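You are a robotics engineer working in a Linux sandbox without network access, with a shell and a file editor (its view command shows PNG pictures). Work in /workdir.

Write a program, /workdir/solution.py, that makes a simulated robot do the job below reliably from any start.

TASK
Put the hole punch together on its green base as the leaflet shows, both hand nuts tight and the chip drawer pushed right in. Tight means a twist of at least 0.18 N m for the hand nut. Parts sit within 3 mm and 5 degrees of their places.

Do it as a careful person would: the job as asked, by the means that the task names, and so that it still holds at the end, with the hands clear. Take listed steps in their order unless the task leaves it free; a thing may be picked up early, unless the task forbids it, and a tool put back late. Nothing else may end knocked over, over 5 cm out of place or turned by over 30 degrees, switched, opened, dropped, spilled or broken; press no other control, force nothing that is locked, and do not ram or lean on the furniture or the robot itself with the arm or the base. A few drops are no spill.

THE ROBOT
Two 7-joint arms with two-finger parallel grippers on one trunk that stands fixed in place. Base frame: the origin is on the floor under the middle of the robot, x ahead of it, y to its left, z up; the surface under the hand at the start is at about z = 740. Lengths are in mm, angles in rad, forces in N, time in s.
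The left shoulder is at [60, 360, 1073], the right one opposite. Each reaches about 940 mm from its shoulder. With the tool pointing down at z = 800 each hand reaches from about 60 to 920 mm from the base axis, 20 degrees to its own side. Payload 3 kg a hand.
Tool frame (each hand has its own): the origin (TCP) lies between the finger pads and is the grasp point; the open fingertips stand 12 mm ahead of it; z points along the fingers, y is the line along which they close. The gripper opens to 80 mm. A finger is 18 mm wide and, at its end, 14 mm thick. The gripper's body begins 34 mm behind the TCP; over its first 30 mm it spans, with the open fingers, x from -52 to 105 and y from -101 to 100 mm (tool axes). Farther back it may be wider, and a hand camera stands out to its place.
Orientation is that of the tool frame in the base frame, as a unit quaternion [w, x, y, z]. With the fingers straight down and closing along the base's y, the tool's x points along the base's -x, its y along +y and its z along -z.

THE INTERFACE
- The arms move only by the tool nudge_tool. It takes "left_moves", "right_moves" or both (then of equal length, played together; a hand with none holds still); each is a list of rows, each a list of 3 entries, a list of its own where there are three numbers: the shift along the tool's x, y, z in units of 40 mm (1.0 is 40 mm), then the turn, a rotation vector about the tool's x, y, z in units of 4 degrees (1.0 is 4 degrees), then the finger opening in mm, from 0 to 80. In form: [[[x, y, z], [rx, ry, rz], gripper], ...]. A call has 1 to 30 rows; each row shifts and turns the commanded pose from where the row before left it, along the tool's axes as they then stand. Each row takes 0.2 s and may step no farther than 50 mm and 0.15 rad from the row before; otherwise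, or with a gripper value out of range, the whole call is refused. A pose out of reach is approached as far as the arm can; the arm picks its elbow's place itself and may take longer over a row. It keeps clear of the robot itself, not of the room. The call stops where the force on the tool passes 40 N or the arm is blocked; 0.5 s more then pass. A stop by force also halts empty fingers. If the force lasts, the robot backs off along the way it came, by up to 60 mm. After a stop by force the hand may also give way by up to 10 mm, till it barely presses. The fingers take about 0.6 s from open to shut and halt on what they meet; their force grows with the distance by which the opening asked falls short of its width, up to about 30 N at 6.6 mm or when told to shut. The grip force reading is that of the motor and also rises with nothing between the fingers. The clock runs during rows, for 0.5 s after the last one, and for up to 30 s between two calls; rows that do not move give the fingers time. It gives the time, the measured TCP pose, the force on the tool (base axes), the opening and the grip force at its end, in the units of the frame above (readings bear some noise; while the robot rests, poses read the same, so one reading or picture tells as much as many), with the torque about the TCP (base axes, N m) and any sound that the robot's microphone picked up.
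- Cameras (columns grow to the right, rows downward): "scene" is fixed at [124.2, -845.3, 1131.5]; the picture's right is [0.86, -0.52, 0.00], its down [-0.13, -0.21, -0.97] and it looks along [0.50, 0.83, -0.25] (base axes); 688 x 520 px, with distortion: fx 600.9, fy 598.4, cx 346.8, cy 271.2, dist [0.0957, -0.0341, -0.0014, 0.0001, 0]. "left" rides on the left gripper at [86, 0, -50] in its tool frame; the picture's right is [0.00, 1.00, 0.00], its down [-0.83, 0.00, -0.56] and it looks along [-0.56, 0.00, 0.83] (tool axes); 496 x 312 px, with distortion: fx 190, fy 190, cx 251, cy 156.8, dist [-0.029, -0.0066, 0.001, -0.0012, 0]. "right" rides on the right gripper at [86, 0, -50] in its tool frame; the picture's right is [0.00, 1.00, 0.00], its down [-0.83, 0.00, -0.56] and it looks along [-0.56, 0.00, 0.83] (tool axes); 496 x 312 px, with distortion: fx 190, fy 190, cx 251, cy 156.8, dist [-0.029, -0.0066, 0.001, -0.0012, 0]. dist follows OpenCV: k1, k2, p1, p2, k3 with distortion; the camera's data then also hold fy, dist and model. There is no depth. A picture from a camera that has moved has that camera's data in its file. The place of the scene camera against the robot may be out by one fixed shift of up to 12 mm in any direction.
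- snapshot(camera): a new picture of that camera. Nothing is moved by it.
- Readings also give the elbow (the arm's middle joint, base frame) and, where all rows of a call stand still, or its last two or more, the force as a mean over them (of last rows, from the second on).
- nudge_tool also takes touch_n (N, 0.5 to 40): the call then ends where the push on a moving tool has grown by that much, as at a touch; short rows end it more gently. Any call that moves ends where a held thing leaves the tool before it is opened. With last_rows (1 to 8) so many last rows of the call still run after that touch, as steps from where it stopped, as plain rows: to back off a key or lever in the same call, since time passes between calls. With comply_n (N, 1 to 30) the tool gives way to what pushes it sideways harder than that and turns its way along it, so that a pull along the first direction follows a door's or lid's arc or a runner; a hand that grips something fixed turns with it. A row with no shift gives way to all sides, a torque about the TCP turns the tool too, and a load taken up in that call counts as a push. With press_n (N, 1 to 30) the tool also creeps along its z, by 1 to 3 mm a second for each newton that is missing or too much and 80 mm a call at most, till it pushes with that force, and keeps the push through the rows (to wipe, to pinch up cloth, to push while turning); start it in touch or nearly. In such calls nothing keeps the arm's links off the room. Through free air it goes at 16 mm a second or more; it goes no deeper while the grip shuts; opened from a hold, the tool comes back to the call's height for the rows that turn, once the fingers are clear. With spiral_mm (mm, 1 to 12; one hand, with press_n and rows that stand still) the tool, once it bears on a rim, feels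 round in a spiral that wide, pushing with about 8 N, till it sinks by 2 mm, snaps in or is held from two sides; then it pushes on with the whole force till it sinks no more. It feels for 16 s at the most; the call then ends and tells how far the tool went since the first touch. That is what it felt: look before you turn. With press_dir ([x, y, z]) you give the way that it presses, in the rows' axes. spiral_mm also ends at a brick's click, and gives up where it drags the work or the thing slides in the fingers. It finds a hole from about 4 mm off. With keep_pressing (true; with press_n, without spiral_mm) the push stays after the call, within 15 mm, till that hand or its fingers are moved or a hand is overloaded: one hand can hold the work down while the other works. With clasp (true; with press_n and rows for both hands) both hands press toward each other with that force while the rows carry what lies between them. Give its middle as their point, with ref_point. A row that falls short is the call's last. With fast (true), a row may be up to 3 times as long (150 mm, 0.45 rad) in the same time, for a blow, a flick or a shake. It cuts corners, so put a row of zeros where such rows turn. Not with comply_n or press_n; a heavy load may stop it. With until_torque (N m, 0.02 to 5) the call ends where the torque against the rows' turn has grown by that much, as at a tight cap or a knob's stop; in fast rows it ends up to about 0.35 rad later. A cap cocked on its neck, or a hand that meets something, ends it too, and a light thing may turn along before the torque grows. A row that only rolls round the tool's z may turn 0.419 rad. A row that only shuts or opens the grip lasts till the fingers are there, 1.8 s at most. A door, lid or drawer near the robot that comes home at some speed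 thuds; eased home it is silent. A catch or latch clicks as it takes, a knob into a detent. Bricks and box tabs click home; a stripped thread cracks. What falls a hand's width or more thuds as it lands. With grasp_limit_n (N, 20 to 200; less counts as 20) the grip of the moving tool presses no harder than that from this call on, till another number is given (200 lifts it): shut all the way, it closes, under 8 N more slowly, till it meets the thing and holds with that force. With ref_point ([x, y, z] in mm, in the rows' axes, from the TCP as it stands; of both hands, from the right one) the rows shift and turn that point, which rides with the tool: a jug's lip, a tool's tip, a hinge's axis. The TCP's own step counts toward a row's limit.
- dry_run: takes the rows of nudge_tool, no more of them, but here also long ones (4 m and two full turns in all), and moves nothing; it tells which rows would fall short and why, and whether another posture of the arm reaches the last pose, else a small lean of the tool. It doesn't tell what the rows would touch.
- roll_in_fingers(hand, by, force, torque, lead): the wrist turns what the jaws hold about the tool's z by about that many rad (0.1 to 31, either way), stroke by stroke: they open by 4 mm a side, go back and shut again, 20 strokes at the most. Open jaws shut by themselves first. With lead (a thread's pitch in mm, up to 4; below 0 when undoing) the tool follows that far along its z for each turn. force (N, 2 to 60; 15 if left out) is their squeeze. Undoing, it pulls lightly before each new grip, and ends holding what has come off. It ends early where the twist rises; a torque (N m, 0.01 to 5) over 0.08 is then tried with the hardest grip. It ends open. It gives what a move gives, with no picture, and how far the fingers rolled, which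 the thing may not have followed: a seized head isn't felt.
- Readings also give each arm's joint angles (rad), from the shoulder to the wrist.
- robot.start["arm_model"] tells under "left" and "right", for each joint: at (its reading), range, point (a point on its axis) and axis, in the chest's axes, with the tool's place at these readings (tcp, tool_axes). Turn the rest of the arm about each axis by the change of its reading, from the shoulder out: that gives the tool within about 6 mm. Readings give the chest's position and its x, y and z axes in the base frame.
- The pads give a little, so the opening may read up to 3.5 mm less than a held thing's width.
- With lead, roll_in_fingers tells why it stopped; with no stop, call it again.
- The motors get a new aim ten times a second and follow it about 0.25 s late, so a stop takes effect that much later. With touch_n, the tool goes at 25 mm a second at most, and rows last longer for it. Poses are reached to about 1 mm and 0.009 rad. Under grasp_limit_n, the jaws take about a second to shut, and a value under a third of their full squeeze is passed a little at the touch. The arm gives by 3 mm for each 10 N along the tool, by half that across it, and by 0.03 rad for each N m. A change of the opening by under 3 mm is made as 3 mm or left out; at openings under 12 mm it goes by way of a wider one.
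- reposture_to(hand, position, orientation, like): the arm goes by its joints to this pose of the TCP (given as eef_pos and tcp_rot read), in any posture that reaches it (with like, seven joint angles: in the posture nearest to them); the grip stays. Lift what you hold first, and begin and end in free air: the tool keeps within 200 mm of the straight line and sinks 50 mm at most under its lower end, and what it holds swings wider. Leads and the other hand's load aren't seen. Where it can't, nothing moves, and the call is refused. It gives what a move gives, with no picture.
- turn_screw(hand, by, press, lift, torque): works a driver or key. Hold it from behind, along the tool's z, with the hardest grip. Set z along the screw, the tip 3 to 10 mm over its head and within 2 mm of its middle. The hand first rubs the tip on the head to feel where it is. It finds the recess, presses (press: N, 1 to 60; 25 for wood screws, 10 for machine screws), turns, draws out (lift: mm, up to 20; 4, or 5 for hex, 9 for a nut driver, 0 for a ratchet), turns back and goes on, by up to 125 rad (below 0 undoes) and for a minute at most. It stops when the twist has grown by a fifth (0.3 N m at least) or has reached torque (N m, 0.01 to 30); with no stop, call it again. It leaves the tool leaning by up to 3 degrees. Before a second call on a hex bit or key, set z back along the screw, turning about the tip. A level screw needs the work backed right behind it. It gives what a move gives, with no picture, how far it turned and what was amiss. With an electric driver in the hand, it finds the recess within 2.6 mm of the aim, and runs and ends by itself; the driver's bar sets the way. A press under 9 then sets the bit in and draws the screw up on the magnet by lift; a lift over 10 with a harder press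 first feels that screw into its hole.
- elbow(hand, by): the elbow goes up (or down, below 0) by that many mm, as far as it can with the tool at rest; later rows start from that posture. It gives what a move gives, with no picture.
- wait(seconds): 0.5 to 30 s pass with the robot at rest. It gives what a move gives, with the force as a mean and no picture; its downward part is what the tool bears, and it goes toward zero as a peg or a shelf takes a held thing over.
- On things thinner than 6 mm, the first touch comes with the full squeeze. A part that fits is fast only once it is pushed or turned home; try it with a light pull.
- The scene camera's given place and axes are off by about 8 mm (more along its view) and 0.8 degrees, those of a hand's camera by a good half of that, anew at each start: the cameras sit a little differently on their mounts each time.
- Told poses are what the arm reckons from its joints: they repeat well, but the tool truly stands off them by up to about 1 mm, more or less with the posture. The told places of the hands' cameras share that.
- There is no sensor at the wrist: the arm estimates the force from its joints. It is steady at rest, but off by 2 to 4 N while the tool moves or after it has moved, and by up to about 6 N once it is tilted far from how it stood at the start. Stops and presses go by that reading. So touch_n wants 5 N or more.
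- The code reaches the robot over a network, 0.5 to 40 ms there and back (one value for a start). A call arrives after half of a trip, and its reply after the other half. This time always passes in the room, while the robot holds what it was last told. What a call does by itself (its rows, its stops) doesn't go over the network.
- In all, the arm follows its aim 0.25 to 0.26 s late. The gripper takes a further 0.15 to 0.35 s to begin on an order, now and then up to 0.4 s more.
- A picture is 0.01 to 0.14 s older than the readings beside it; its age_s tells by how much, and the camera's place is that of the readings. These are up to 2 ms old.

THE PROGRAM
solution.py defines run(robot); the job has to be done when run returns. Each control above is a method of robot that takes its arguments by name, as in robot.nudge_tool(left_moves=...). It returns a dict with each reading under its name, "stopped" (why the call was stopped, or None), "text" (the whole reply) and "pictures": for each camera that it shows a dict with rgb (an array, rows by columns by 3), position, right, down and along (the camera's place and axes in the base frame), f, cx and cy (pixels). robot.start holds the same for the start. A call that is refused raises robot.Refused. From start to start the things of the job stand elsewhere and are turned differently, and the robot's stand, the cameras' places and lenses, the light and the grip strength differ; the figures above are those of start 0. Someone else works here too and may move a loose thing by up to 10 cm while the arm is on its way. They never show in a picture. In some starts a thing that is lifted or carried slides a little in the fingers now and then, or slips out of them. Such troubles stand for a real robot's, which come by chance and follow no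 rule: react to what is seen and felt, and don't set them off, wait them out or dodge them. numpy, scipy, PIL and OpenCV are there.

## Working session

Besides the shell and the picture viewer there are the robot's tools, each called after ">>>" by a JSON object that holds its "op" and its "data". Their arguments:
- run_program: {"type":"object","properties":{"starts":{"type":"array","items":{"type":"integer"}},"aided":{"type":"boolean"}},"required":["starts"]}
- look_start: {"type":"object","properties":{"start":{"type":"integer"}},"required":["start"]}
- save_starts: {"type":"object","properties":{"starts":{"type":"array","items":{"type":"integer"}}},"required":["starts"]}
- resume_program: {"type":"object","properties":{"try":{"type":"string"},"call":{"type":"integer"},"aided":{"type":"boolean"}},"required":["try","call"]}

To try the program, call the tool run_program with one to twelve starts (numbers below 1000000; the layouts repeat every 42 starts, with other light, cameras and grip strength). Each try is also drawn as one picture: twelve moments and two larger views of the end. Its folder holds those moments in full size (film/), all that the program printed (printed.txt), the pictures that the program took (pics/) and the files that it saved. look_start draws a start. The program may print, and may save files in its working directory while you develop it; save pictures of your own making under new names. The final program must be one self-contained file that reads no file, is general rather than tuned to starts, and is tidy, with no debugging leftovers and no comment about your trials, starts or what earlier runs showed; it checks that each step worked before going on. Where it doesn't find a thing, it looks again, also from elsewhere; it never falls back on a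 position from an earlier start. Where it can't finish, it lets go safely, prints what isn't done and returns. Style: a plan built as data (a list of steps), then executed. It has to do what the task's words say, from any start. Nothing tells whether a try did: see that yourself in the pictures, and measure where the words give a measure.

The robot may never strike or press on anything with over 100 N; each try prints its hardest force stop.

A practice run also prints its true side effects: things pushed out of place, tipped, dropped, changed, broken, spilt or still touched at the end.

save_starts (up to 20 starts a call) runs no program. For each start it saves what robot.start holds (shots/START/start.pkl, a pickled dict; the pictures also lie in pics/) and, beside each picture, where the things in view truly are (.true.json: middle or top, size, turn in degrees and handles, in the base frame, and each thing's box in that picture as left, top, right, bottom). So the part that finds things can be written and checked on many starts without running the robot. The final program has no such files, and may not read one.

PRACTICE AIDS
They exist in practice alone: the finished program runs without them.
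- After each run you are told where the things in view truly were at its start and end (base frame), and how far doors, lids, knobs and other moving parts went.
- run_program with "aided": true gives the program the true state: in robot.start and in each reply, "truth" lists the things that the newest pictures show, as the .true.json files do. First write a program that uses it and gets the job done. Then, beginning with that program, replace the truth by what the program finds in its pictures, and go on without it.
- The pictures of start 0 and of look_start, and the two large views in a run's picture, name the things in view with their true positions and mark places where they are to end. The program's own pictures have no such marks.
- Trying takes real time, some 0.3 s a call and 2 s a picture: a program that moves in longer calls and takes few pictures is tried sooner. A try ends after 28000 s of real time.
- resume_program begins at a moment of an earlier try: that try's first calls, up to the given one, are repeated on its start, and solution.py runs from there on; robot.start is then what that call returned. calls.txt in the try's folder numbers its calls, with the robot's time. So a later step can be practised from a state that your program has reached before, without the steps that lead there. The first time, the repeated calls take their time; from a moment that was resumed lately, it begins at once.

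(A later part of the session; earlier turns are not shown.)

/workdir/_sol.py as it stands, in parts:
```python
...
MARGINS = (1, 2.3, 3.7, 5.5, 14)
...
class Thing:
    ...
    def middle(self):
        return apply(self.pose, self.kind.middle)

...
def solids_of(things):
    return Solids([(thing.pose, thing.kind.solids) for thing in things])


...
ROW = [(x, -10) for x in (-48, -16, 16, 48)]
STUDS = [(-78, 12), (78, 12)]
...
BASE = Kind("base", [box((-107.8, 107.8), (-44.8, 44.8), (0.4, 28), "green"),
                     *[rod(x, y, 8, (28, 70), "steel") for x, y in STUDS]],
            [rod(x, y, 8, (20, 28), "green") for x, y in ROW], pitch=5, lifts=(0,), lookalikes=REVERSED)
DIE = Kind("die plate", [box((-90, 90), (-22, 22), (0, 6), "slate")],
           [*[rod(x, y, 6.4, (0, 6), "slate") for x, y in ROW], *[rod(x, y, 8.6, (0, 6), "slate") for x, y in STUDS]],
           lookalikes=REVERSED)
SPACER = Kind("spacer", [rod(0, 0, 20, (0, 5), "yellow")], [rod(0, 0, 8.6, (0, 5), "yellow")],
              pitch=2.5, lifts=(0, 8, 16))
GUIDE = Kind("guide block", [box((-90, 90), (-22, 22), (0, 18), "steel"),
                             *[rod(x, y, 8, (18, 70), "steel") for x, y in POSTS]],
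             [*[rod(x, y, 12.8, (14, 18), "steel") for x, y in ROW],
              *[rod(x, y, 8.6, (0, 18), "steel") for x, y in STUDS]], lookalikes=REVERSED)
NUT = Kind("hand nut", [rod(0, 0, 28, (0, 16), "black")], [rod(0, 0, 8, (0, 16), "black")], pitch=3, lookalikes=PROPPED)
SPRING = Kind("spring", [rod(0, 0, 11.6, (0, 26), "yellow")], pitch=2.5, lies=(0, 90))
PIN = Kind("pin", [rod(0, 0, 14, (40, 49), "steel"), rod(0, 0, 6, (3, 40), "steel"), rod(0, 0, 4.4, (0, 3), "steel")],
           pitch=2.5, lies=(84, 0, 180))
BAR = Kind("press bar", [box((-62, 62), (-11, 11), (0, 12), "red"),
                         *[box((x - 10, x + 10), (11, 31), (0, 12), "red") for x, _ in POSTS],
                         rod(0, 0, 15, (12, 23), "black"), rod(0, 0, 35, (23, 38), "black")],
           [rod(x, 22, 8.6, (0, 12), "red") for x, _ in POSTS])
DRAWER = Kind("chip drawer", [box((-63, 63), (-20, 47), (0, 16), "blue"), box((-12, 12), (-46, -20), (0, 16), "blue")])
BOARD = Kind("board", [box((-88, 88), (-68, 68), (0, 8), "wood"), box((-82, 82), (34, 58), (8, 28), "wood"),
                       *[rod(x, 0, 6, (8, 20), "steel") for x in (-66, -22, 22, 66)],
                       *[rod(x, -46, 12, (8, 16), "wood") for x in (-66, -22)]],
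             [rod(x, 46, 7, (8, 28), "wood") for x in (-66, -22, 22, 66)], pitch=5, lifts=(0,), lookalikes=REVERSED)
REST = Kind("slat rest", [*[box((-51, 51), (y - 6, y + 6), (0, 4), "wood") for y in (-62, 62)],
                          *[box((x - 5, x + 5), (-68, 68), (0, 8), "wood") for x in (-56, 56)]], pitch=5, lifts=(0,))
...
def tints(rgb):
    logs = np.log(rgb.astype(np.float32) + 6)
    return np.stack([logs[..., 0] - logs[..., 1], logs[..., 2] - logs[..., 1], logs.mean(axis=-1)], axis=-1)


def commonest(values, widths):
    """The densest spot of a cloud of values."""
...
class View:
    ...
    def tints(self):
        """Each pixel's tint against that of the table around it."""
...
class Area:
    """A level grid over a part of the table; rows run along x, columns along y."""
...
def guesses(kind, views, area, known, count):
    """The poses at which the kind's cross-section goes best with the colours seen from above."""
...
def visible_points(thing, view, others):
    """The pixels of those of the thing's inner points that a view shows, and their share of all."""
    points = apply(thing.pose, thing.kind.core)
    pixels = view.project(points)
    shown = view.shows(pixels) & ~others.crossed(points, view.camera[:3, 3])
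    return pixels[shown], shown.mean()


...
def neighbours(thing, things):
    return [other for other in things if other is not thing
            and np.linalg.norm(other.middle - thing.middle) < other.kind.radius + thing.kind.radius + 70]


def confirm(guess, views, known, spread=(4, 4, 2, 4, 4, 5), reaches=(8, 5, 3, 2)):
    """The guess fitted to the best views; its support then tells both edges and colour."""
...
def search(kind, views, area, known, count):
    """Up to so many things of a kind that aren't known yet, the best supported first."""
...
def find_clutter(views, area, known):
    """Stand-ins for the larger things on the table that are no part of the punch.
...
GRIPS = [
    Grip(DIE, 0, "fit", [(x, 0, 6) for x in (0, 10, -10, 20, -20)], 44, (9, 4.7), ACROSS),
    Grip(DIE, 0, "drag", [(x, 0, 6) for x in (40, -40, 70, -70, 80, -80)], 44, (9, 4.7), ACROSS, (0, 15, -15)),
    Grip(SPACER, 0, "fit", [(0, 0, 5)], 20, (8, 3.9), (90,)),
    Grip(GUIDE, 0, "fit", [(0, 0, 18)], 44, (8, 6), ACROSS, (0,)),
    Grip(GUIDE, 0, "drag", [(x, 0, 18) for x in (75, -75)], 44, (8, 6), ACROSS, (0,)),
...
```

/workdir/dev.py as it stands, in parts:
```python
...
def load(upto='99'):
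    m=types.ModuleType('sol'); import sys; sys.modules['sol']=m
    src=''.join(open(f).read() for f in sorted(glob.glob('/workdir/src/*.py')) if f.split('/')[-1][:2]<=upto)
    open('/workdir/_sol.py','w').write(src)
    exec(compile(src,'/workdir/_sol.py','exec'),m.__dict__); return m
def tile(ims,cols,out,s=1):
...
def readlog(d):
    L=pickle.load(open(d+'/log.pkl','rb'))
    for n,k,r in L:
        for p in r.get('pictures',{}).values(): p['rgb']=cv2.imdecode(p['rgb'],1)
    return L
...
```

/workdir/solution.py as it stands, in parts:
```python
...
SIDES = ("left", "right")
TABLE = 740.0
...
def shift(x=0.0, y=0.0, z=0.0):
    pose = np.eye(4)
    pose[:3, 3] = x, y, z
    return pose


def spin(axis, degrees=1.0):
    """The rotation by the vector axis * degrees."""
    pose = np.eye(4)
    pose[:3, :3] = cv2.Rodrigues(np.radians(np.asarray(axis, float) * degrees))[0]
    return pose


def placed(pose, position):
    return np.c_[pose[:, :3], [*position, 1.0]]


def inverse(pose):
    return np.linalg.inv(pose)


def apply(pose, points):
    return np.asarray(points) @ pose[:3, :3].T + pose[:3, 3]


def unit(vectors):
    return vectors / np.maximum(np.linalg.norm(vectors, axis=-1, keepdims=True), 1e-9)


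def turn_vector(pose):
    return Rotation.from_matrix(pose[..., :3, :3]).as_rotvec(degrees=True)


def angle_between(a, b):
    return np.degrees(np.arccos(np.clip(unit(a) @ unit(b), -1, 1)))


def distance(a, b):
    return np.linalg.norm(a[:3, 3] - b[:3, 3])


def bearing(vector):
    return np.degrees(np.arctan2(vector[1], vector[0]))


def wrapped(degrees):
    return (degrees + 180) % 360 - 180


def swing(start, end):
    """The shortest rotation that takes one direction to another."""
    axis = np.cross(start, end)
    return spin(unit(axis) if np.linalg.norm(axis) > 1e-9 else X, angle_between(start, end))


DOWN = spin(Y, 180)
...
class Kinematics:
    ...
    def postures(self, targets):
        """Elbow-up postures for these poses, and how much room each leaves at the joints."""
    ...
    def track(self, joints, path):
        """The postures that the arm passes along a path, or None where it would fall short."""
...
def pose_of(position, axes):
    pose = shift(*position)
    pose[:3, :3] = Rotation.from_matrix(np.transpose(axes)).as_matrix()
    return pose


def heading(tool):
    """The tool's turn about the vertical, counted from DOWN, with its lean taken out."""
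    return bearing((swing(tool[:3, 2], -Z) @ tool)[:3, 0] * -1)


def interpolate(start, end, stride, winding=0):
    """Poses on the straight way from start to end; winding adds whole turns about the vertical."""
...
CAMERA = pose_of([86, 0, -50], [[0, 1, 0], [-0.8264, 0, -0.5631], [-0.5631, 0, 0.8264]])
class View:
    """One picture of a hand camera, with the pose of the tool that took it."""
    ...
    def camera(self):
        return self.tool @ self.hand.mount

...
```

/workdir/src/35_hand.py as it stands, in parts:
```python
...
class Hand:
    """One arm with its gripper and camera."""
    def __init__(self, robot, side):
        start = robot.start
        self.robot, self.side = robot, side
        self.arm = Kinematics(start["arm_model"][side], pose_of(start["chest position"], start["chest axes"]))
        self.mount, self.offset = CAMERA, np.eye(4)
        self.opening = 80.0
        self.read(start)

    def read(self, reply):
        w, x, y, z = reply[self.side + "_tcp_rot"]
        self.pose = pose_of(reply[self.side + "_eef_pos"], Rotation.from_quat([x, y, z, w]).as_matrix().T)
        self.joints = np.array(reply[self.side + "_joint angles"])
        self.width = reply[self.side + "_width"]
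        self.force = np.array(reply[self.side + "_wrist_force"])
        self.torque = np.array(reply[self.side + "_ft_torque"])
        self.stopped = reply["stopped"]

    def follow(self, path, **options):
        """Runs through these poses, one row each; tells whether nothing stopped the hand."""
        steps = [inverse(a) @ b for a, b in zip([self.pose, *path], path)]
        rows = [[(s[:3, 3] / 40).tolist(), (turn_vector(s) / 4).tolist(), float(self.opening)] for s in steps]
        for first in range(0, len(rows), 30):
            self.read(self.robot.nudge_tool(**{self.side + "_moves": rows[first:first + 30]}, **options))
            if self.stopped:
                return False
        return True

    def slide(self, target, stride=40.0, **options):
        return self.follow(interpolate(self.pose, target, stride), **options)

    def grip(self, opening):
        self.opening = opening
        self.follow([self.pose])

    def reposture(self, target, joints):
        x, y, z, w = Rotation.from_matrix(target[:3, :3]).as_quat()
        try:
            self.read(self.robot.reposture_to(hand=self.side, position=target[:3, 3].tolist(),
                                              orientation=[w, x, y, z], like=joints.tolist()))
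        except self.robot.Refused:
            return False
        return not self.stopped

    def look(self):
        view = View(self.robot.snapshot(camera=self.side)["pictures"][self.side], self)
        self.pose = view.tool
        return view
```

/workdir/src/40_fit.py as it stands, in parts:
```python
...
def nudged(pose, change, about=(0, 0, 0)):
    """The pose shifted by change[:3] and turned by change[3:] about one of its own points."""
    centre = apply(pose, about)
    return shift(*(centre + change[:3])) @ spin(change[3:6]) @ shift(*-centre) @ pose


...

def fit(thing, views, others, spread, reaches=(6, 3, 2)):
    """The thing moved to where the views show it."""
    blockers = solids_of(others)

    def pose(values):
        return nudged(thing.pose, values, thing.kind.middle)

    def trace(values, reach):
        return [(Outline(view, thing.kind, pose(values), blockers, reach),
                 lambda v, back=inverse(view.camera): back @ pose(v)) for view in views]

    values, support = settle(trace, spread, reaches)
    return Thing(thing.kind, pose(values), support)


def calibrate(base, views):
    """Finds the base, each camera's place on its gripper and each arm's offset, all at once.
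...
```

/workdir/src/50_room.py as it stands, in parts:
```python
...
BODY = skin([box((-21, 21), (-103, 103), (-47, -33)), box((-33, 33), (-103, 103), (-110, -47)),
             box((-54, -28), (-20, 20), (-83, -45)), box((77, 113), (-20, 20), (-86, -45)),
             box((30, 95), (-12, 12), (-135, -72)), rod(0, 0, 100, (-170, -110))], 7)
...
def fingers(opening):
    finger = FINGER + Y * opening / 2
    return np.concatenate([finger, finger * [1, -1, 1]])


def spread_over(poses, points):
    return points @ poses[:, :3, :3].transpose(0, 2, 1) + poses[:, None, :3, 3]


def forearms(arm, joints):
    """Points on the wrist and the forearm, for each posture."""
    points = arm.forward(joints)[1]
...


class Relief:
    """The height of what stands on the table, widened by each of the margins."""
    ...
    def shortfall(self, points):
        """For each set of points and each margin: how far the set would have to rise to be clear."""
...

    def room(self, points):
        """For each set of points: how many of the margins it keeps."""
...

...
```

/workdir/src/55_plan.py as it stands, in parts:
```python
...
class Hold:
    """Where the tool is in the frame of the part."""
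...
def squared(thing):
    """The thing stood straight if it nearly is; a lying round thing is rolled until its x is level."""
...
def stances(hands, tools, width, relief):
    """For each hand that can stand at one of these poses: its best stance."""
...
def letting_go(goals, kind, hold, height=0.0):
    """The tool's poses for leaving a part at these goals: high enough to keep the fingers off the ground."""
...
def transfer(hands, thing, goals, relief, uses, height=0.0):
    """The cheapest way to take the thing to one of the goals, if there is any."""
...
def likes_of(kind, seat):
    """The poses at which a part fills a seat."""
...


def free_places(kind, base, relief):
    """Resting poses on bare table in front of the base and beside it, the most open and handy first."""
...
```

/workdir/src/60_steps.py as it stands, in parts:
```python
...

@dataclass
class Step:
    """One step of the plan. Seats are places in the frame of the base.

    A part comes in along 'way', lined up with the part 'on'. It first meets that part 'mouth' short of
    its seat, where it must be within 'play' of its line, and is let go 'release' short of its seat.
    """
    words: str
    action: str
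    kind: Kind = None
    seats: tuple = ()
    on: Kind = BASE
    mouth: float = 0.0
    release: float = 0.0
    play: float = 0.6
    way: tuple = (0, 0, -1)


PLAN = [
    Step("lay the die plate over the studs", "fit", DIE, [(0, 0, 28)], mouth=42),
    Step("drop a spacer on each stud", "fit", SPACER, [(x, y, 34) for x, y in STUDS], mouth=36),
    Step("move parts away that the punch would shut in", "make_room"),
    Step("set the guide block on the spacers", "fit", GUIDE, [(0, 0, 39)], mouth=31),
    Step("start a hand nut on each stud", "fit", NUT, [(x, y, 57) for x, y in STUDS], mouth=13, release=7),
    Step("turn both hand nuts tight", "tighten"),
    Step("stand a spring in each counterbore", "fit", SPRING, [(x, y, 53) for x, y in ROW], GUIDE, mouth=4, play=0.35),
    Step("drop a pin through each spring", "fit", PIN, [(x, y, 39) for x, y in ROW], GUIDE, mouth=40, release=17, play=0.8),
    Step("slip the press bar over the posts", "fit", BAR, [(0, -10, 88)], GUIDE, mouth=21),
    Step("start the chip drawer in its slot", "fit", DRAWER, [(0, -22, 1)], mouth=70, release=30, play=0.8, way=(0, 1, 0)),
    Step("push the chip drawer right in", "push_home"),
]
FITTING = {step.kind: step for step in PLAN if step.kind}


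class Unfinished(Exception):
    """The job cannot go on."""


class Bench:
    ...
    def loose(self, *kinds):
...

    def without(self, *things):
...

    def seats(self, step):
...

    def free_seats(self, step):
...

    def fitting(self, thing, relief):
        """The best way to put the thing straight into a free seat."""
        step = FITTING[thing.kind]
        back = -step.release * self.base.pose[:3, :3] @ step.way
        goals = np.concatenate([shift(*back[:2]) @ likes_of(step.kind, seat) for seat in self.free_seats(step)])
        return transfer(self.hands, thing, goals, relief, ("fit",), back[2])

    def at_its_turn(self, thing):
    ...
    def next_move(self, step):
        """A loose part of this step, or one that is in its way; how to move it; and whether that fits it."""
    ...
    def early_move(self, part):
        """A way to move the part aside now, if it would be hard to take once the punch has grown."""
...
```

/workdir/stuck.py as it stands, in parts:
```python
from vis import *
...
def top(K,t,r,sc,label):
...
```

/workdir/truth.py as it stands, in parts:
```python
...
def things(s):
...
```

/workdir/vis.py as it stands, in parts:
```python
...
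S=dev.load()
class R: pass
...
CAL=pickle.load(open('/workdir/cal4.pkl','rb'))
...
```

```bash
cd /workdir; export OMP_NUM_THREADS=1 OPENBLAS_NUM_THREADS=1; python - <<'E'
p='src/60_steps.py'; s=open(p).read()
a=s.index('@dataclass\nclass Step'); b=s.index('class Unfinished')
s=s[:a]+'''@dataclass
class Step:
    """One step of the plan. Seats are places in the frame of the base.

    A part comes in along 'way', lined up with the part 'on'. It first meets that part 'mouth' short of
    its seat, where it must be within 'play' of its line, and is let go 'drop' above its seat.
    """
    words: str
    action: str
    kind: Kind = None
    seats: tuple = ()
    on: Kind = BASE
    mouth: float = 0.0
    drop: float = 0.0
    play: float = 0.6
    way: tuple = (0, 0, -1)


PLAN = [
    Step("find the base and the parts", "survey"),
    Step("lay the die plate over the studs", "fit", DIE, [(0, 0, 28)], mouth=42),
    Step("drop a spacer on each stud", "fit", SPACER, [(x, y, 34) for x, y in STUDS], mouth=36),
    Step("move parts away that the punch would shut in", "make_room"),
    Step("set the guide block on the spacers", "fit", GUIDE, [(0, 0, 39)], mouth=31),
    Step("start a hand nut on each stud", "fit", NUT, [(x, y, 64) for x, y in STUDS], mouth=6),
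    Step("turn both hand nuts tight", "tighten", NUT, [(x, y, 57) for x, y in STUDS]),
    Step("stand a spring in each counterbore", "fit", SPRING, [(x, y, 53) for x, y in ROW], GUIDE, mouth=4, play=0.35),
    Step("drop a pin through each spring", "fit", PIN, [(x, y, 39) for x, y in ROW], GUIDE, mouth=40, drop=17, play=0.8),
    Step("slip the press bar over the posts", "fit", BAR, [(0, -10, 88)], GUIDE, mouth=21),
    Step("start the chip drawer in its slot", "fit", DRAWER, [(0, -52, 1)], mouth=40, play=0.8, way=(0, 1, 0)),
    Step("push the chip drawer right in", "push_home", DRAWER, [(0, -22, 2)]),
]
FITTING = {step.kind: step for step in PLAN if step.action == "fit"}
STOCK = {BOARD: 1, DIE: 1, GUIDE: 1, REST: 1, BAR: 1, DRAWER: 1, NUT: 2, SPACER: 2, SPRING: 4, PIN: 4}


'''+s[b:]
s=s.replace('''        back = -step.release * self.base.pose[:3, :3] @ step.way
        goals = np.concatenate([shift(*back[:2]) @ likes_of(step.kind, seat) for seat in self.free_seats(step)])
        return transfer(self.hands, thing, goals, relief, ("fit",), back[2])
''','''        goals = np.concatenate([likes_of(step.kind, seat) for seat in self.free_seats(step)])
        return transfer(self.hands, thing, goals, relief, ("fit",), step.drop)
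''')
open(p,'w').write(s)

p='src/40_fit.py'; s=open(p).read()
s=s.replace('''def fit(thing, views, others, spread, reaches=(6, 3, 2)):
    """The thing moved to where the views show it."""
    blockers = solids_of(others)

    def pose(values):
        return nudged(thing.pose, values, thing.kind.middle)
''','''def fit(thing, views, others, spread, reaches=(6, 3, 2), frame=None):
    """The thing moved to where the views show it; the spread counts in a frame, or else about its middle."""
    blockers = solids_of(others)
    frame = shift(*thing.middle) if frame is None else frame

    def pose(values):
        return frame @ nudged(np.eye(4), values) @ inverse(frame) @ thing.pose
''')
open(p,'w').write(s)

p='src/35_hand.py'; s=open(p).read()
s=s.replace('''        self.read(start)
''','''        self.read(start)
        self.learn_table([View(start["pictures"][side], self)])

    def learn_table(self, views):
        upper = np.concatenate([tints(view.rgb[:200:4, ::4]).reshape(-1, 3) for view in views])
        self.table_tint = commonest(upper, [0.02, 0.02, 0.3])
''')
s=s.replace('''        self.pose = pose_of(reply[self.side + "_eef_pos"], Rotation.from_quat([x, y, z, w]).as_matrix().T)
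''','''        self.pose = self.offset @ pose_of(reply[self.side + "_eef_pos"], Rotation.from_quat([x, y, z, w]).as_matrix().T)
''')
s=s.replace('''    def grip(self, opening):''','''    def ease(self, target):
        """A small correction, made by way of a little hop because the joints stick."""
        self.follow([shift(z=4) @ target, target, target])

    def rise(self, height):
        return self.slide(shift(z=height) @ self.pose, 15)

    def grip(self, opening):''')
open(p,'w').write(s)

p='src/50_room.py'; s=open(p).read()
s+='''

def arch(start, end, points, relief, winding=0):
    """A path from start to end that takes the tool's points over everything in between."""
    line = np.array([start, *interpolate(start, end, 35, winding)])
    level = (line[:, 2, 3] + relief.shortfall(spread_over(line, points))[:, -1]).max() + 12
    line[:, 2, 3] = line[:, 2, 3].clip(level)
    return [*interpolate(start, line[0], 35), *line, line[-1], *interpolate(line[-1], end, 25), end]
'''
open(p,'w').write(s)
E
cat > src/70_motion.py <<'E'


# ---------------------------------------------------------------- getting about and looking

# Places of the camera: to the right of the base, behind it and above the table; then yaw and lean.
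SURVEY = {
    "right": [(20, -200, 220, 0, 20), (0, -100, 170, 0, -15), (100, 0, 190, 80, 5), (20, 110, 220, 170, 22),
              (300, 30, 230, 90, 15), (250, -200, 220, 0, 20), (430, -170, 250, 0, 20), (330, 60, 240, -60, 10)],
    "left": [(-20, -200, 220, 0, 20), (0, -100, 170, 0, -15), (-100, 0, 190, -80, 5), (-20, 110, 220, -170, 22),
             (-300, 30, 230, -90, 15), (-250, -200, 230, 0, 15), (-200, 0, 240, 60, 10)],
}
AROUND = [(0, -90, 210, 0, -5), (90, 20, 200, 80, 0), (-90, 20, 200, -80, 0)]
LEAST_SUPPORT = 0.11


class Scout(Bench):
    """Moves the hands about the table and keeps track of what is on it."""

    def drawn_in(self, hand, pose):
        """A pose high up and well within reach, in the same direction from the shoulder."""
        out = (pose[:3, 3] - hand.arm.shoulder) * [1, 1, 0]
        return placed(pose, hand.arm.shoulder * [1, 1, 0] + unit(out) * 480 + Z * max(1000, pose[2, 3]))

    def glide(self, hand, target, joints, points, relief):
        """Goes over everything to the target if the arm gets there in about that posture; else gives None."""
        for winding in (0, 1, -1):
            path = arch(hand.pose, target, points, relief, winding)
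            passed = hand.arm.track(hand.joints, path)
            if passed is not None and (joints is None or np.abs(passed[-1] - joints).max() < 0.7) \
                    and relief.room(forearms(hand.arm, passed)).min() > 0:
                return hand.follow(path)
        return None

    def travel(self, hand, target, joints=None, load=None):
        """Takes a hand, and the thing that it holds, to the target; tells whether it got there."""
        for other in self.hands:
            if other is not hand:
                self.park(other)
        return self.go(hand, target, joints, load)

    def go(self, hand, target, joints=None, load=None):
        points = np.concatenate([BODY, fingers(hand.width), fingers(max(hand.opening, hand.width)),
                                 *([apply(load.pose, load.kind.points)] if load else [])])
        relief = Relief(self.things)
        joints = hand.arm.postures(target[None])[0][0] if joints is None else joints
        arrived = self.glide(hand, target, joints, points, relief)
        if arrived is None:
            note("reposture", hand.side, hand.joints, joints)  #D
            if self.glide(hand, self.drawn_in(hand, hand.pose), None, points, relief) is None:
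                hand.rise(max(10, 950 - hand.pose[2, 3]))
            halfway = self.drawn_in(hand, target)
            way_in = hand.arm.track(joints, interpolate(target, halfway, 35))
            hand.reposture(halfway, joints if way_in is None else way_in[-1])
            arrived = not hand.stopped and self.glide(hand, target, None, points, relief)
        if not arrived or distance(hand.pose, target) > 3: note("travel", arrived, hand.stopped, hand.pose[:3, 3], target[:3, 3])  #D
        return bool(arrived) and distance(hand.pose, target) < 8

    def park(self, hand):
        parked = shift(380, np.sign(hand.arm.shoulder[1]) * 480, 1080) @ DOWN
        if distance(hand.pose, parked) > 40:
            self.go(hand, parked)

    def look_from(self, hand, centre, places):
        """Pictures from places around a point of the table, as near to them as the arm gets."""
        views, relief, hand.opening = [], Relief(self.things), 80.0
        for right, back, height, yaw, lean in places:
            tool = shift(centre[0] + back, centre[1] - right, TABLE + height) @ spin(Z, yaw) @ spin(Y, lean) @ DOWN
            tool = tool @ shift(*-CAMERA[:3, 3])
            inward = unit((hand.arm.shoulder - tool[:3, 3]) * [1, 1, 0])
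            tools = np.array([shift(*inward * way) @ tool for way in range(0, 300, 15)])
            tools[:, 2, 3] += (relief.shortfall(spread_over(tools, np.r_[BODY, fingers(80)]))[:, -1] + 15).clip(0)
            joints, slack = hand.arm.postures(tools)
            usable = np.flatnonzero((slack > 0.12) & (relief.room(forearms(hand.arm, joints)) == len(MARGINS)))
            if len(usable) and self.travel(hand, tools[usable[0]], joints[usable[0]]):
                views.append(hand.look())
        return views

    def look_all_over(self, centre):
        return [view for hand in reversed(self.hands) for view in self.look_from(hand, centre, SURVEY[hand.side])]

    def whole_table(self):
        return Area(self.base.pose[:3, 3] - [330, 570, 0], self.base.pose[:3, 3] + [300, 560, 0])

    def find_base(self, views):
        """The base, as well as cameras that aren't calibrated yet can tell, with its slot toward the robot."""
        guessed = guesses(BASE, views, Area((350, -450), (950, 450)), [], 3)
        found = [confirm(guess, views, [], (8, 8, 0, 0, 0, 5)) for guess in guessed]
        if not found:
            return None
        pose = max(found, key=lambda base: base.support).pose
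        return Thing(BASE, pose if pose[0, 1] > 0 else pose @ spin(Z, 180))

    def survey(self, _step):
        views = [hand.look() for hand in self.hands]
        for _ in range(3):
            guess = self.find_base(views)
            centre = guess.middle if guess else np.array([620, 0, TABLE])
            views = self.look_all_over(centre)
            for hand in self.hands:
                hand.learn_table([view for view in views if view.hand is hand])
            guess = self.find_base(views)
            if guess and np.linalg.norm((guess.middle - centre)[:2]) < 40:
                self.base = calibrate(guess, views)
                note("base", self.base.pose[:3, 3], bearing(self.base.pose[:3, 0]), self.base.support)  #D
                if self.base.support > 0.2:
                    self.things = [self.base]
                    return self.take_stock(views, self.whole_table(), first=True)
        raise Unfinished("the green base was not found")

    def refit(self, thing, views, others, spread=(2, 2, 0.7, 2, 2, 4)):
        """The thing where the views show it now, or None if it is no longer about there."""
        seen = confirm(thing, views, others, spread)
        note("  refit", thing.kind.name, "%.2f" % seen.support, seen.middle, seen.middle - thing.middle, "tilt %.0f" % seen.tilt)  #D
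        return seen if seen.support > LEAST_SUPPORT else None

    def replace(self, old, new):
        self.things = self.without(old) + ([new] if new else [])

    def take_stock(self, views, area, first=False):
        """Checks the loose things that the views show well, and looks in the area for all that are missing."""
        for thing in self.loose():
            blockers = solids_of(neighbours(thing, self.things))
            shares = [visible_points(thing, view, blockers)[1] for view in views
                      if np.linalg.norm(thing.middle - view.camera[:3, 3]) < 330]
            if sum(shares) > 1.2:
                self.replace(thing, self.refit(thing, views, self.without(thing)))
        for kind, count in STOCK.items():
            if first and kind is NUT:
                self.things += find_clutter(views, area, self.things)
            missing = count - sum(thing.kind is kind for thing in self.things)
            found = search(kind, views, area, self.things, missing) if missing > 0 else []
            self.things += [thing for thing in found if thing.support > LEAST_SUPPORT]
            if missing: note("  found", kind.name, missing, *[(t.middle.round(), round(t.support, 2)) for t in found])  #D

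    def look_around(self, point):
        hand = min(self.hands, key=lambda hand: np.linalg.norm(hand.arm.shoulder - point))
        note("look_around", point)  #D
        self.take_stock(self.look_from(hand, point, AROUND), Area(point - 170, point + 170))
E
cat > src/80_job.py <<'E'


# ---------------------------------------------------------------- the work

HOVER = 42.0
TOUCH = 8.0


class Job(Scout):
    """Carries out the steps of the plan."""

    def take(self, thing, way):
        """Grips a thing. Gives it as it sits in the tool's frame, or None if that didn't work."""
        hand, hold, others = way.take.hand, way.hold, self.without(thing)
        hand.opening = way.take.opening
        seen = self.travel(hand, shift(z=HOVER) @ way.take.tool, way.take.joints) and self.refit(way.thing, [hand.look()], others)
        if not seen or np.linalg.norm(seen.middle - thing.middle) > 5:
            return self.look_around(thing.middle)
        seen = squared(seen)
        tool = seen.pose @ hold.tool
        self.replace(thing, seen)
        if distance(tool, way.take.tool) > 1 and not stances([hand], shift(z=0.5) @ tool[None], hold.width, Relief(others)):
            return note("  no longer clear")  #D
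            return None
        hand.follow([shift(z=24) @ tool] * 2)
        hand.follow([shift(z=height) @ tool for height in (22, 15, 8, 3, 0, 0)], touch_n=TOUCH)
        note("  at grip", hand.pose[:3, 3] - tool[:3, 3], hand.stopped)  #D
        if distance(hand.pose, tool) < 2.5:
            before = hand.pose
            hand.grip(0)
            note("  width", hand.width, hand.force)  #D
            if hold.width - 5 < hand.width < hold.width + 4 or hold.use == "lift" and hand.width > 2:
                self.replace(seen, None)
                slip = apply(inverse(tool), before[:3, 3]) * [1, 0, 1]
                return Thing(thing.kind, shift(*-slip) @ inverse(hold.tool))
            hand.grip(way.take.opening)
        hand.rise(HOVER)
        return self.look_around(thing.middle)

    def in_hand(self, hand, load, view):
        """The load as the view shows it between the fingers."""
        now = Thing(load.kind, view.tool @ load.pose)
        seen = fit(now, [view], neighbours(now, self.things), (1.2, 0.3, 0.7, 0.7, 3, 0.7), (8, 5, 3, 2), view.tool @ shift(z=6))
        note("  in hand %.2f" % seen.support, (inverse(view.tool) @ seen.pose)[:3, 3] - load.pose[:3, 3], turn_vector(inverse(view.tool) @ seen.pose @ inverse(load.pose)))  #D
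        return Thing(load.kind, inverse(view.tool) @ seen.pose, seen.support) if seen.support > LEAST_SUPPORT else load

    def correction(self, kind, view, point, *blockers):
        """How the part of the punch that the view shows near a point stands off its known place."""
        known = next(thing for thing in self.things if thing.kind is kind)
        others = neighbours(known, self.things) + list(blockers)
        seen = fit(known, [view], others, (0.8, 0.8, 0.4, 0.1, 0.1, 0.3), (4, 2), shift(*point))
        note("  correction %.2f" % seen.support, apply(seen.pose @ inverse(known.pose), point) - point)  #D
        return seen.pose @ inverse(known.pose) if seen.support > LEAST_SUPPORT else np.eye(4)

    def line_up(self, hand, load, goal, step):
        """Brings the load to the goal by sight. Gives the load as it was last seen."""
        kind = load.kind
        lead = apply(inverse(goal), goal[:3, 3] if goal[2, 2] > 0 else apply(goal, 2 * kind.middle))
        marks = np.array([lead] if kind.round or not kind.holes else [hole.pose[:3, 3] for hole in kind.holes])
        for attempt in range(6):
            view = hand.look()
            if attempt < 2:
                seen = self.in_hand(hand, load, view)
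                aim = self.correction(step.on, view, apply(goal, lead), Thing(kind, view.tool @ seen.pose)) @ goal
            now = hand.pose @ seen.pose
            if kind.round:
                aim = placed(swing(now[:3, 2], aim[:3, 2]) @ now, aim[:3, 3])
            errors = apply(aim, marks) - apply(now, marks)
            note("  off", errors[np.linalg.norm(errors, axis=1).argmax()], "%.1f" % angle_between(now[:3, 2], aim[:3, 2]))  #D
            if np.hypot(*errors.T[:2]).max() < step.play * (1 + attempt / 6) and np.abs(errors[:, 2]).max() < 1 \
                    and angle_between(now[:3, 2], aim[:3, 2]) < 2.5:
                break
            hand.ease(aim @ inverse(seen.pose))
        return seen

    def insert(self, hand, load, way, step):
        """Brings the load into its seat; tells whether it got in."""
        inward = self.base.pose[:3, :3] @ step.way
        short = way.give.tool[2, 3] - (way.goal @ way.hold.tool)[2, 3]
        before = shift(*-inward * (step.mouth + 4)) @ way.goal
        if not self.travel(hand, before @ inverse(load.pose), way.give.joints, load):
            return False
        for _ in range(4):
            load = self.line_up(hand, load, before, step)
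            truth(hand, load.kind, hand.pose @ load.pose, way.goal)  #D
            start, depth = hand.pose, step.mouth + 4 - short
            hand.follow([shift(*inward * way_in) @ start for way_in in [2, 4, 6, *np.arange(depth, 6.5, -5)[::-1], depth]],
                        touch_n=TOUCH)
            gone = (hand.pose[:3, 3] - start[:3, 3]) @ inward
            note("  insert %.1f of %.1f" % (gone, depth), hand.force, hand.stopped)  #D
            if hand.width < 2:
                return False
            if gone > min(depth - 1.5, 12):
                return True
            hand.slide(start, 5)
        return False

    def move(self, thing, way, fits):
        """Takes a thing to its seat or to another place, and sees where it ends."""
        note("MOVE", thing.kind.name, "fit" if fits else way.hold.use, way.take.hand.side, thing.middle, "->", way.goal[:3, 3], "w", way.hold.width, way.take.opening, "cost %.0f %.0f %.0f" % (way.hold.cost, way.take.cost, way.give.cost))  #D
        hand, load = way.take.hand, self.take(thing, way)
        if load is None:
            return
        if way.hold.use == "drag":
            across = (way.goal - way.thing.pose)[:3, 3]
            hand.rise(2)
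            hand.slide(shift(*across) @ hand.pose, 8, touch_n=2 * TOUCH)
            done = hand.rise(-2)
        elif fits:
            done = hand.rise(HOVER) and self.insert(hand, load, way, FITTING[thing.kind])
        else:
            done = hand.rise(HOVER) and self.put_down(hand, load, way.give.tool, way.give.joints)
        if not done and hand.width > 2:
            self.get_rid_of(hand, load)
        elif done:
            self.let_go(hand, load, way.give.opening, way.goal if fits else None)
        else:
            hand.rise(HOVER)
            self.look_around(hand.pose[:3, 3])

    def put_down(self, hand, load, tool, joints):
        arrived = self.travel(hand, shift(z=22) @ tool, joints, load)
        if arrived:
            hand.follow([shift(z=height) @ tool for height in (15, 8, 3, 0, 0)], touch_n=TOUCH)
        return arrived and hand.width > 2

    def get_rid_of(self, hand, load):
        """Puts the load down in a free place, from where it can be taken afresh."""
        relief, hold = Relief(self.things), Hold(inverse(load.pose), hand.width, 0, "lift")
        places = free_places(load.kind, self.base, relief)[:60]
        stance = stances([hand], letting_go(places, load.kind, hold), hold.width, relief).get(hand)
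        hand.rise(15)
        if stance:
            self.put_down(hand, load, stance.tool, stance.joints)
        self.let_go(hand, load, hold.width + 14, None)

    def let_go(self, hand, load, opening, seat):
        """Opens, draws back and looks where the load has ended."""
        left = Thing(load.kind, hand.pose @ load.pose)
        hand.grip(opening)
        hand.slide(shift(z=HOVER) @ hand.pose, 15)
        view = hand.look()
        seen = seat is not None and self.refit(Thing(load.kind, seat), [view], self.things, (1, 1, 2, 1.5, 1.5, 1))
        if seen and np.linalg.norm(seen.middle - apply(seat, load.kind.middle)) < 3:
            self.seated.append(seen if load.kind is GUIDE else Thing(load.kind, seat))
            self.things.append(self.seated[-1])
        elif seen := seen or self.refit(left, [view], self.things, (4, 4, 3, 4, 4, 8)):
            self.things.append(seen)
        else:
            self.look_around(left.middle)
        truth(hand, load.kind, self.things[-1].pose, self.things[-1].pose)  #D

    def fit(self, step):
        for _ in range(6 + 4 * len(step.seats)):
            if not self.free_seats(step):
                return
            if not self.loose(step.kind):
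                self.take_stock(self.look_all_over(self.base.middle), self.whole_table())
            choice = self.loose(step.kind) and self.next_move(step)
            if not choice:
                break
            self.move(*choice)
        if self.free_seats(step):
            note("UNFINISHED", step.words)  #D
            for seat in self.free_seats(step): self.seated.append(Thing(step.kind, seat))  #D
            if step.kind in (SPRING, PIN, BAR): return  #D
            raise Unfinished(f"no {step.kind.name} could be fitted")

    def make_room(self, _step):
        for kind in (NUT, SPRING, PIN, BAR, DRAWER):
            for _ in range(2 * STOCK[kind]):
                choice = next(((part, way) for part in self.loose(kind) if (way := self.early_move(part))), None)
                if choice is None:
                    break
                self.move(*choice, fits=False)

    def tighten(self, step):
        for seat in self.seats(step):
            nut = min((thing for thing in self.seated if thing.kind is NUT), key=lambda nut: distance(nut.pose, seat))
            self.screw_down(seat)
            nut.pose = seat
            nut.__dict__.pop("tops", None)

    def screw_down(self, seat):
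        """Turns a nut by quarter turns across the row, where the fingers clear the posts, until it is tight."""
        strokes = np.array([[seat @ shift(z=19) @ spin(Z, middle + side) @ DOWN for side in (45, 0, -45)] for middle in (0, 180)])
        options = []
        for hand, stroke in itertools.product(self.hands, strokes):
            joints, slack = hand.arm.postures(stroke)
            if np.ptp(joints[:, 6]) < 2:
                options.append((slack.min().clip(max=0.45) - np.linalg.norm(hand.arm.shoulder - seat[:3, 3]) / 2000, hand, stroke, joints))
        _, hand, stroke, joints = max(options, key=lambda option: option[0])
        hand.opening = 42.0
        if not self.travel(hand, shift(z=30) @ stroke[1], joints[1]):
            raise Unfinished("a hand nut is out of reach")
        stroke = self.correction(BASE, hand.look(), seat[:3, 3]) @ stroke
        hand.slide(stroke[1], 8, touch_n=2 * TOUCH)
        stops = 0
        for count in range(36):
            back = wrapped(heading(stroke[0]) - heading(hand.pose))
            turned = [stroke[0] @ spin(Z, back * share) for share in (0.75, 0.5, 0.25, 0, 0)]
            hand.follow([hand.pose, *turned, stroke[0]], openings=[42] * 6 + [0])
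            hand.opening = 0
            free = hand.follow([hand.pose @ spin(Z, 7.5 * row) for row in range(1, 13)], until_torque=0.3)
            angle = wrapped(heading(stroke[0]) - heading(hand.pose))
            note("  stroke", count, "%.0f" % angle, hand.width, hand.force, hand.torque[2], hand.pose[:3, 3] - stroke[0][:3, 3], str(hand.stopped)[:40])  #D
            stops = 0 if free else stops + 1
            if stops > 1 and angle < 35:
                break
        hand.grip(42)
        hand.slide(stroke[1], 10)
        hand.rise(HOVER)
        truth(hand, NUT, seat, seat)  #D

    def push_home(self, step):
        """Pushes on the end of the drawer's handle with shut fingers."""
        seat = self.seats(step)[0]
        drawer = next(thing for thing in self.seated if thing.kind is DRAWER)
        leaning = [seat @ shift(0, -58, 15) @ spin(X, 10) @ spin(Z, 90) @ DOWN]
        stance = min(stances(self.hands, np.array(leaning), 2, Relief(self.without(drawer))).values(), key=lambda s: s.cost, default=None)
        note("push", stance and stance.cost)  #D
        hand = stance.hand if stance else min(self.hands, key=lambda hand: np.linalg.norm(hand.arm.shoulder - seat[:3, 3]))
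        inward, end = seat[:3, 1], leaning[0]
        hand.opening = 0.0
        self.travel(hand, shift(*-inward * 42) @ end)
        hand.slide(shift(*inward * 5) @ end, 4, touch_n=15)
        note("  pushed", apply(inverse(seat), hand.pose[:3, 3]), hand.force, hand.stopped)  #D
        hand.slide(shift(*-inward * 30) @ hand.pose, 15)
        hand.opening = 80.0
        hand.rise(HOVER)
        self.refit(Thing(DRAWER, seat), [hand.look()], self.without(drawer))
        truth(hand, DRAWER, seat, seat)  #D


def run(robot):
    job = Job([Hand(robot, side) for side in SIDES])
    for number, step in enumerate(PLAN):
        try:
            note("STEP", step.words)  #D
            getattr(job, step.action)(step)
        except Unfinished as trouble:
            print(f"Not done ({trouble}):", "; ".join(step.words for step in PLAN[number:]))
            break
    for hand in job.hands:
        job.park(hand)
E
python - <<'E'
p='/workdir/src/35_hand.py'; s=open(p).read()
s=s.replace('''    def follow(self, path, **options):''','''    def follow(self, path, openings=None, **options):''')
s=s.replace('''        rows = [[(s[:3, 3] / 40).tolist(), (turn_vector(s) / 4).tolist(), float(self.opening)] for s in steps]
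''','''        rows = [[(step[:3, 3] / 40).round(5).tolist(), (turn_vector(step) / 4).round(5).tolist(), float(opening)]
                for step, opening in zip(steps, openings or itertools.repeat(self.opening))]
''')
open(p,'w').write(s)
E
cat > rec.py <<'E'


import pickle as _pk, time as _tm, traceback as _tb
np.set_printoptions(precision=1,suppress=True,linewidth=200,legacy='1.25')
_NF=[]; _R=[]
def note(*a):
    if not _NF: _NF.append(open('notes.txt','w'))
    print('%d'%(len(_R[0].log)-1) if _R else '',*a,file=_NF[0],flush=True)
_NAMES={'spacer':'brass spacer','spring':'return spring','pin':'punch pin'}
def truth(hand,kind,pose,goal):
    if not _R: return
    T=[t for n,k,r in _R[0].log[-2:] for t in r.get('truth',[]) if t['name']==_NAMES.get(kind.name,kind.name)]
    m=apply(pose,kind.middle)
    if T:
        t=min(T[::-1],key=lambda t:np.linalg.norm(t['centre']-m)); note('  TRUE',t['centre'],'est',m,'yaw',t['yaw'],'tilt',t['tilt'])
class _Rec:
    def __init__(s,r): s.r=r; s.start=r.start; s.Refused=r.Refused; s.log=[('start',{},s._pack(r.start))]; s.t=_tm.time()
    def _pack(s,r):
        r=dict(r)
        if 'pictures' in r: r['pictures']={c:{**p,'rgb':cv2.imencode('.png',p['rgb'])[1]} for c,p in r['pictures'].items()}
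        return r
    def __getattr__(s,n):
        def f(**k):
            t=_tm.time()
            try: r=getattr(s.r,n)(**k)
            except s.Refused as e: note('REFUSED',n,str(e)[:200]); s.log.append((n,k,{'refused':str(e)})); raise
            s.log.append((n,k,{**s._pack(r),'real':_tm.time()-t}))
            x=[l for l in r['text'].split('\n') if 'sound' in l or 'hear' in l]
            if x: note('SOUND',*x)
            return r
        return f
_J=[]
_init=Job.__init__
def _jinit(s,*a): _init(s,*a); _J.append(s)
Job.__init__=_jinit
_run=run
def run(robot):
    r=_Rec(robot); _R.append(r)
    try: _run(r)
    except Exception: note(_tb.format_exc()); print('CRASH')
    finally:
        _pk.dump(r.log,open('log.pkl','wb'))
        if _J: _pk.dump({h.side:(h.offset,h.mount,h.table_tint) for h in _J[0].hands},open('cal.pkl','wb'))
        note('END real %.0f s, in calls %.0f s'%(_tm.time()-r.t,sum(l[2].get('real',0) for l in r.log)))
E
cat > build.sh <<'E'
cd /workdir
if [ "$1" = final ]; then cat src/*.py | grep -v '  #D$' > solution.py; else cat src/*.py rec.py > solution.py; fi
python -c "import ast;ast.parse(open('/workdir/solution.py').read())"; wc -l solution.py
E
sed -i 's/    exec(compile(src/    m.note=lambda *a:None; m.truth=lambda *a:None\n    exec(compile(src/' dev.py
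cat > t.py <<'E'
from vis import *
globals().update({k:v for k,v in S.__dict__.items() if k[0]!='_'})
for s in range(0,42,2):
    L=dev.readlog(glob.glob(f'runs/*_start{4200+s}')[0]); r=R(); r.start=L[0][2]; J=Job([Hand(r,k) for k in SIDES]); t0=time.time()
    b=J.find_base([View(r.start['pictures'][h.side],h) for h in J.hands]); 
    H,V,L=survey(s); b2=J.find_base(V)
    print(s,*[(x.pose[:2,3]-CAL[s][2][:2,3],round(bearing(x.pose[:3,0]))) if x else None for x in (b,b2)],end='; ')
E
sh build.sh; python t.py | sed 's/array//g'
```

```text
1689 solution.py
0 (([ 7.73, -8.02]), -90) (([-2.1 , -6.06]), -90); 2 (([4.22, 4.84]), -89) (([-3.49, -0.7 ]), -90); 4 (([1.7 , 5.69]), -90) (([ 1.12, -2.  ]), -90); 6 (([ 1.55, -1.12]), -91) (([ 0.16, -0.4 ]), -90); 8 (([2.73, 2.3 ]), -90) (([-0.57,  1.35]), -89); 10 (([-2.23, -3.5 ]), -90) (([-1.91,  3.95]), -90); 12 (([-2.71, -7.15]), -90) (([-2.53, -2.54]), -90); 14 (([3.72, 3.08]), -90) (([ 4.04, -2.05]), -90); 16 (([ 1.66, -3.64]), -90) (([-2.91, -2.46]), -90); 18 (([ 4.25, -7.27]), -90) (([1.06, 5.96]), -90); 20 (([ 1.92, -7.93]), -90) (([-2.  , -6.45]), -90); 22 (([0.7 , 3.29]), -91) (([-1.24,  1.48]), -90); 24 (([-10.99,   9.46]), -90) (([-1.65,  4.16]), -90); 26 (([ 1.88, -3.75]), -90) (([-2.12, -3.61]), -90); 28 (([-1.42,  0.54]), -90) (([-0.02,  4.61]), -90); 30 (([-3.56, -1.55]), -90) (([-1.07,  2.56]), -90); 32 (([  7.05, -12.43]), -91) (([0.56, 1.04]), -90); 34 (([ 2.69, -4.12]), -90) (([-1.99, -6.13]), -90); 36 (([ 1.18, -3.39]), -90) (([-1.66,  0.95]), -90); 38 (([ 4.09, -4.13]), -90) (([-0.02, -1.83]), -90); 40 (([ 1.32, -4.26]), -91) (([ 1.39, -1.5 ]), -89); 
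```

```bash
cd /workdir; python - <<'E'
p='src/80_job.py'; s=open(p).read()
s=s.replace('''            turned = [stroke[0] @ spin(Z, back * share) for share in (0.75, 0.5, 0.25, 0, 0)]
            hand.follow([hand.pose, *turned, stroke[0]], openings=[42] * 6 + [0])
''','''            turned = [hand.pose @ spin(Z, -back * share) for share in (0, 0.25, 0.5, 0.75, 1)]
            hand.follow(turned + [stroke[0]] * 3, openings=[42] * 7 + [0])
''')
open(p,'w').write(s)
E
sh build.sh
```

```text
1689 solution.py
```

>>> {"op": "run_program", "data": {"starts": [0,22], "aided": true}}

```text
start 0: the program ran to its end; ended at 1692 s after 890 calls; force stops 10, the hardest at 43 N; side effects: w punch drawer is still touched; picture: runs/025_start0/film.png
truly, at the start (base frame, mm): die plate middle [673.0, 255.0, 751.0], turned -4.0 degrees; guide block middle [654.0, 386.0, 781.0], turned 42.0 degrees; brass spacer middle [614.0, -161.0, 758.0], turned -90.0 degrees; brass spacer middle [658.0, -161.0, 758.0], turned -90.0 degrees; return spring middle [501.0, -85.0, 753.0], turned 124.0 degrees; punch pin middle [510.0, -4.0, 745.0], turned -114.0 degrees; return spring middle [801.0, -190.0, 753.0], turned 37.0 degrees; punch pin middle [752.0, 174.0, 745.0], turned 28.0 degrees; return spring middle [768.0, 191.0, 753.0], turned 27.0 degrees; punch pin middle [437.0, -35.0, 745.0], turned 93.0 degrees; return spring middle [544.0, -119.0, 753.0], turned 23.0 degrees; press bar middle [541.0, 89.0, 759.0], turned 10.0 degrees; chip drawer middle [799.0, -329.0, 748.0], turned -6.0 degrees; hand nut middle [763.0, -173.0, 756.0], turned -101.0 degrees; hand nut middle [801.0, -56.0, 748.0], turned -105.0 degrees; slat rest middle [676.0,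 293.0, 744.0], turned -4.0 degrees
truly, at the end (base frame, mm): die plate middle [680.0, 100.0, 771.0], turned -90.0 degrees; guide block middle [680.0, 100.0, 814.0], turned -90.0 degrees; return spring middle [625.0, 92.0, 745.0], turned 40.0 degrees; punch pin middle [679.0, 119.0, 802.0], turned 68.0 degrees; return spring middle [671.0, 51.0, 806.0], turned -174.0 degrees; punch pin middle [455.0, 0.0, 745.0], turned -91.0 degrees; return spring middle [670.0, 83.0, 806.0], turned 146.0 degrees; punch pin middle [671.0, 51.0, 803.0], turned 171.0 degrees; return spring middle [681.0, 144.0, 802.0], turned 4.0 degrees; punch pin middle [666.0, 110.0, 802.0], turned 35.0 degrees; press bar middle [677.0, 101.0, 843.0], turned -90.0 degrees; chip drawer middle [584.0, 102.0, 756.0], turned -90.0 degrees; hand nut middle [692.0, 22.0, 806.0], turned 109.0 degrees; hand nut middle [692.0, 178.0, 805.0], turned -97.0 degrees; slat rest middle [676.0, 293.0, 744.0], turned -4.0 degrees; parts board middle [680.0, -115.0, 754.0], turned -90.0 degrees
CRASH

start 22: the program ran to its end; ended at 1588 s after 722 calls; force stops 0; side effects: none; picture: runs/025_start22/film.png
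truly, at the start (base frame, mm): die plate middle [475.0, 265.0, 751.0], turned -23.0 degrees; guide block middle [677.0, 371.0, 775.0], turned -170.0 degrees; brass spacer middle [514.0, -161.0, 758.0], turned -90.0 degrees; brass spacer middle [558.0, -161.0, 758.0], turned -90.0 degrees; return spring middle [724.0, -368.0, 753.0], turned 169.0 degrees; punch pin middle [498.0, -261.0, 745.0], turned 173.0 degrees; return spring middle [346.0, 32.0, 753.0], turned 63.0 degrees; punch pin middle [715.0, -76.0, 745.0], turned 81.0 degrees; return spring middle [369.0, -195.0, 753.0], turned 140.0 degrees; punch pin middle [648.0, 199.0, 745.0], turned -28.0 degrees; return spring middle [414.0, -150.0, 753.0], turned 38.0 degrees; punch pin middle [448.0, 51.0, 745.0], turned -30.0 degrees; press bar middle [671.0, 59.0, 759.0], turned -92.0 degrees; chip drawer middle [610.0, -268.0, 748.0], turned 171.0 degrees; hand nut middle [602.0, -161.0, 756.0], turned -90.0 degrees; hand nut middle [725.0, -187.0, 748.0], turned -38.0 degrees
truly, at the end (base frame, mm): die plate middle [580.0, 100.0, 771.0], turned -90.0 degrees; guide block middle [580.0, 99.0, 814.0], turned -90.0 degrees; brass spacer middle [592.0, 22.0, 776.0], turned -84.0 degrees; return spring middle [542.0, 100.0, 774.0], turned 166.0 degrees; punch pin middle [582.0, 66.0, 802.0], turned -173.0 degrees; return spring middle [484.0, 90.0, 746.0], turned -126.0 degrees; punch pin middle [503.0, 172.0, 764.0], turned -39.0 degrees; punch pin middle [525.0, 150.0, 745.0], turned 10.0 degrees; return spring middle [565.0, 108.0, 802.0], turned -47.0 degrees; press bar middle [576.0, 101.0, 828.0], turned -91.0 degrees; chip drawer middle [406.0, -50.0, 748.0], turned 60.0 degrees; hand nut middle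 [592.0, 22.0, 805.0], turned 118.0 degrees; brass letter middle [485.0, 495.0, 760.0], turned -90.0 degrees; brass letter middle [485.0, 555.0, 760.0], turned -88.0 degrees; brass letter middle [538.0, 495.0, 760.0], turned 2.0 degrees; brass letter middle [538.0, 555.0, 760.0], turned -87.0 degrees
Not done (no chip drawer could be fitted): start the chip drawer in its slot; push the chip drawer right in
```

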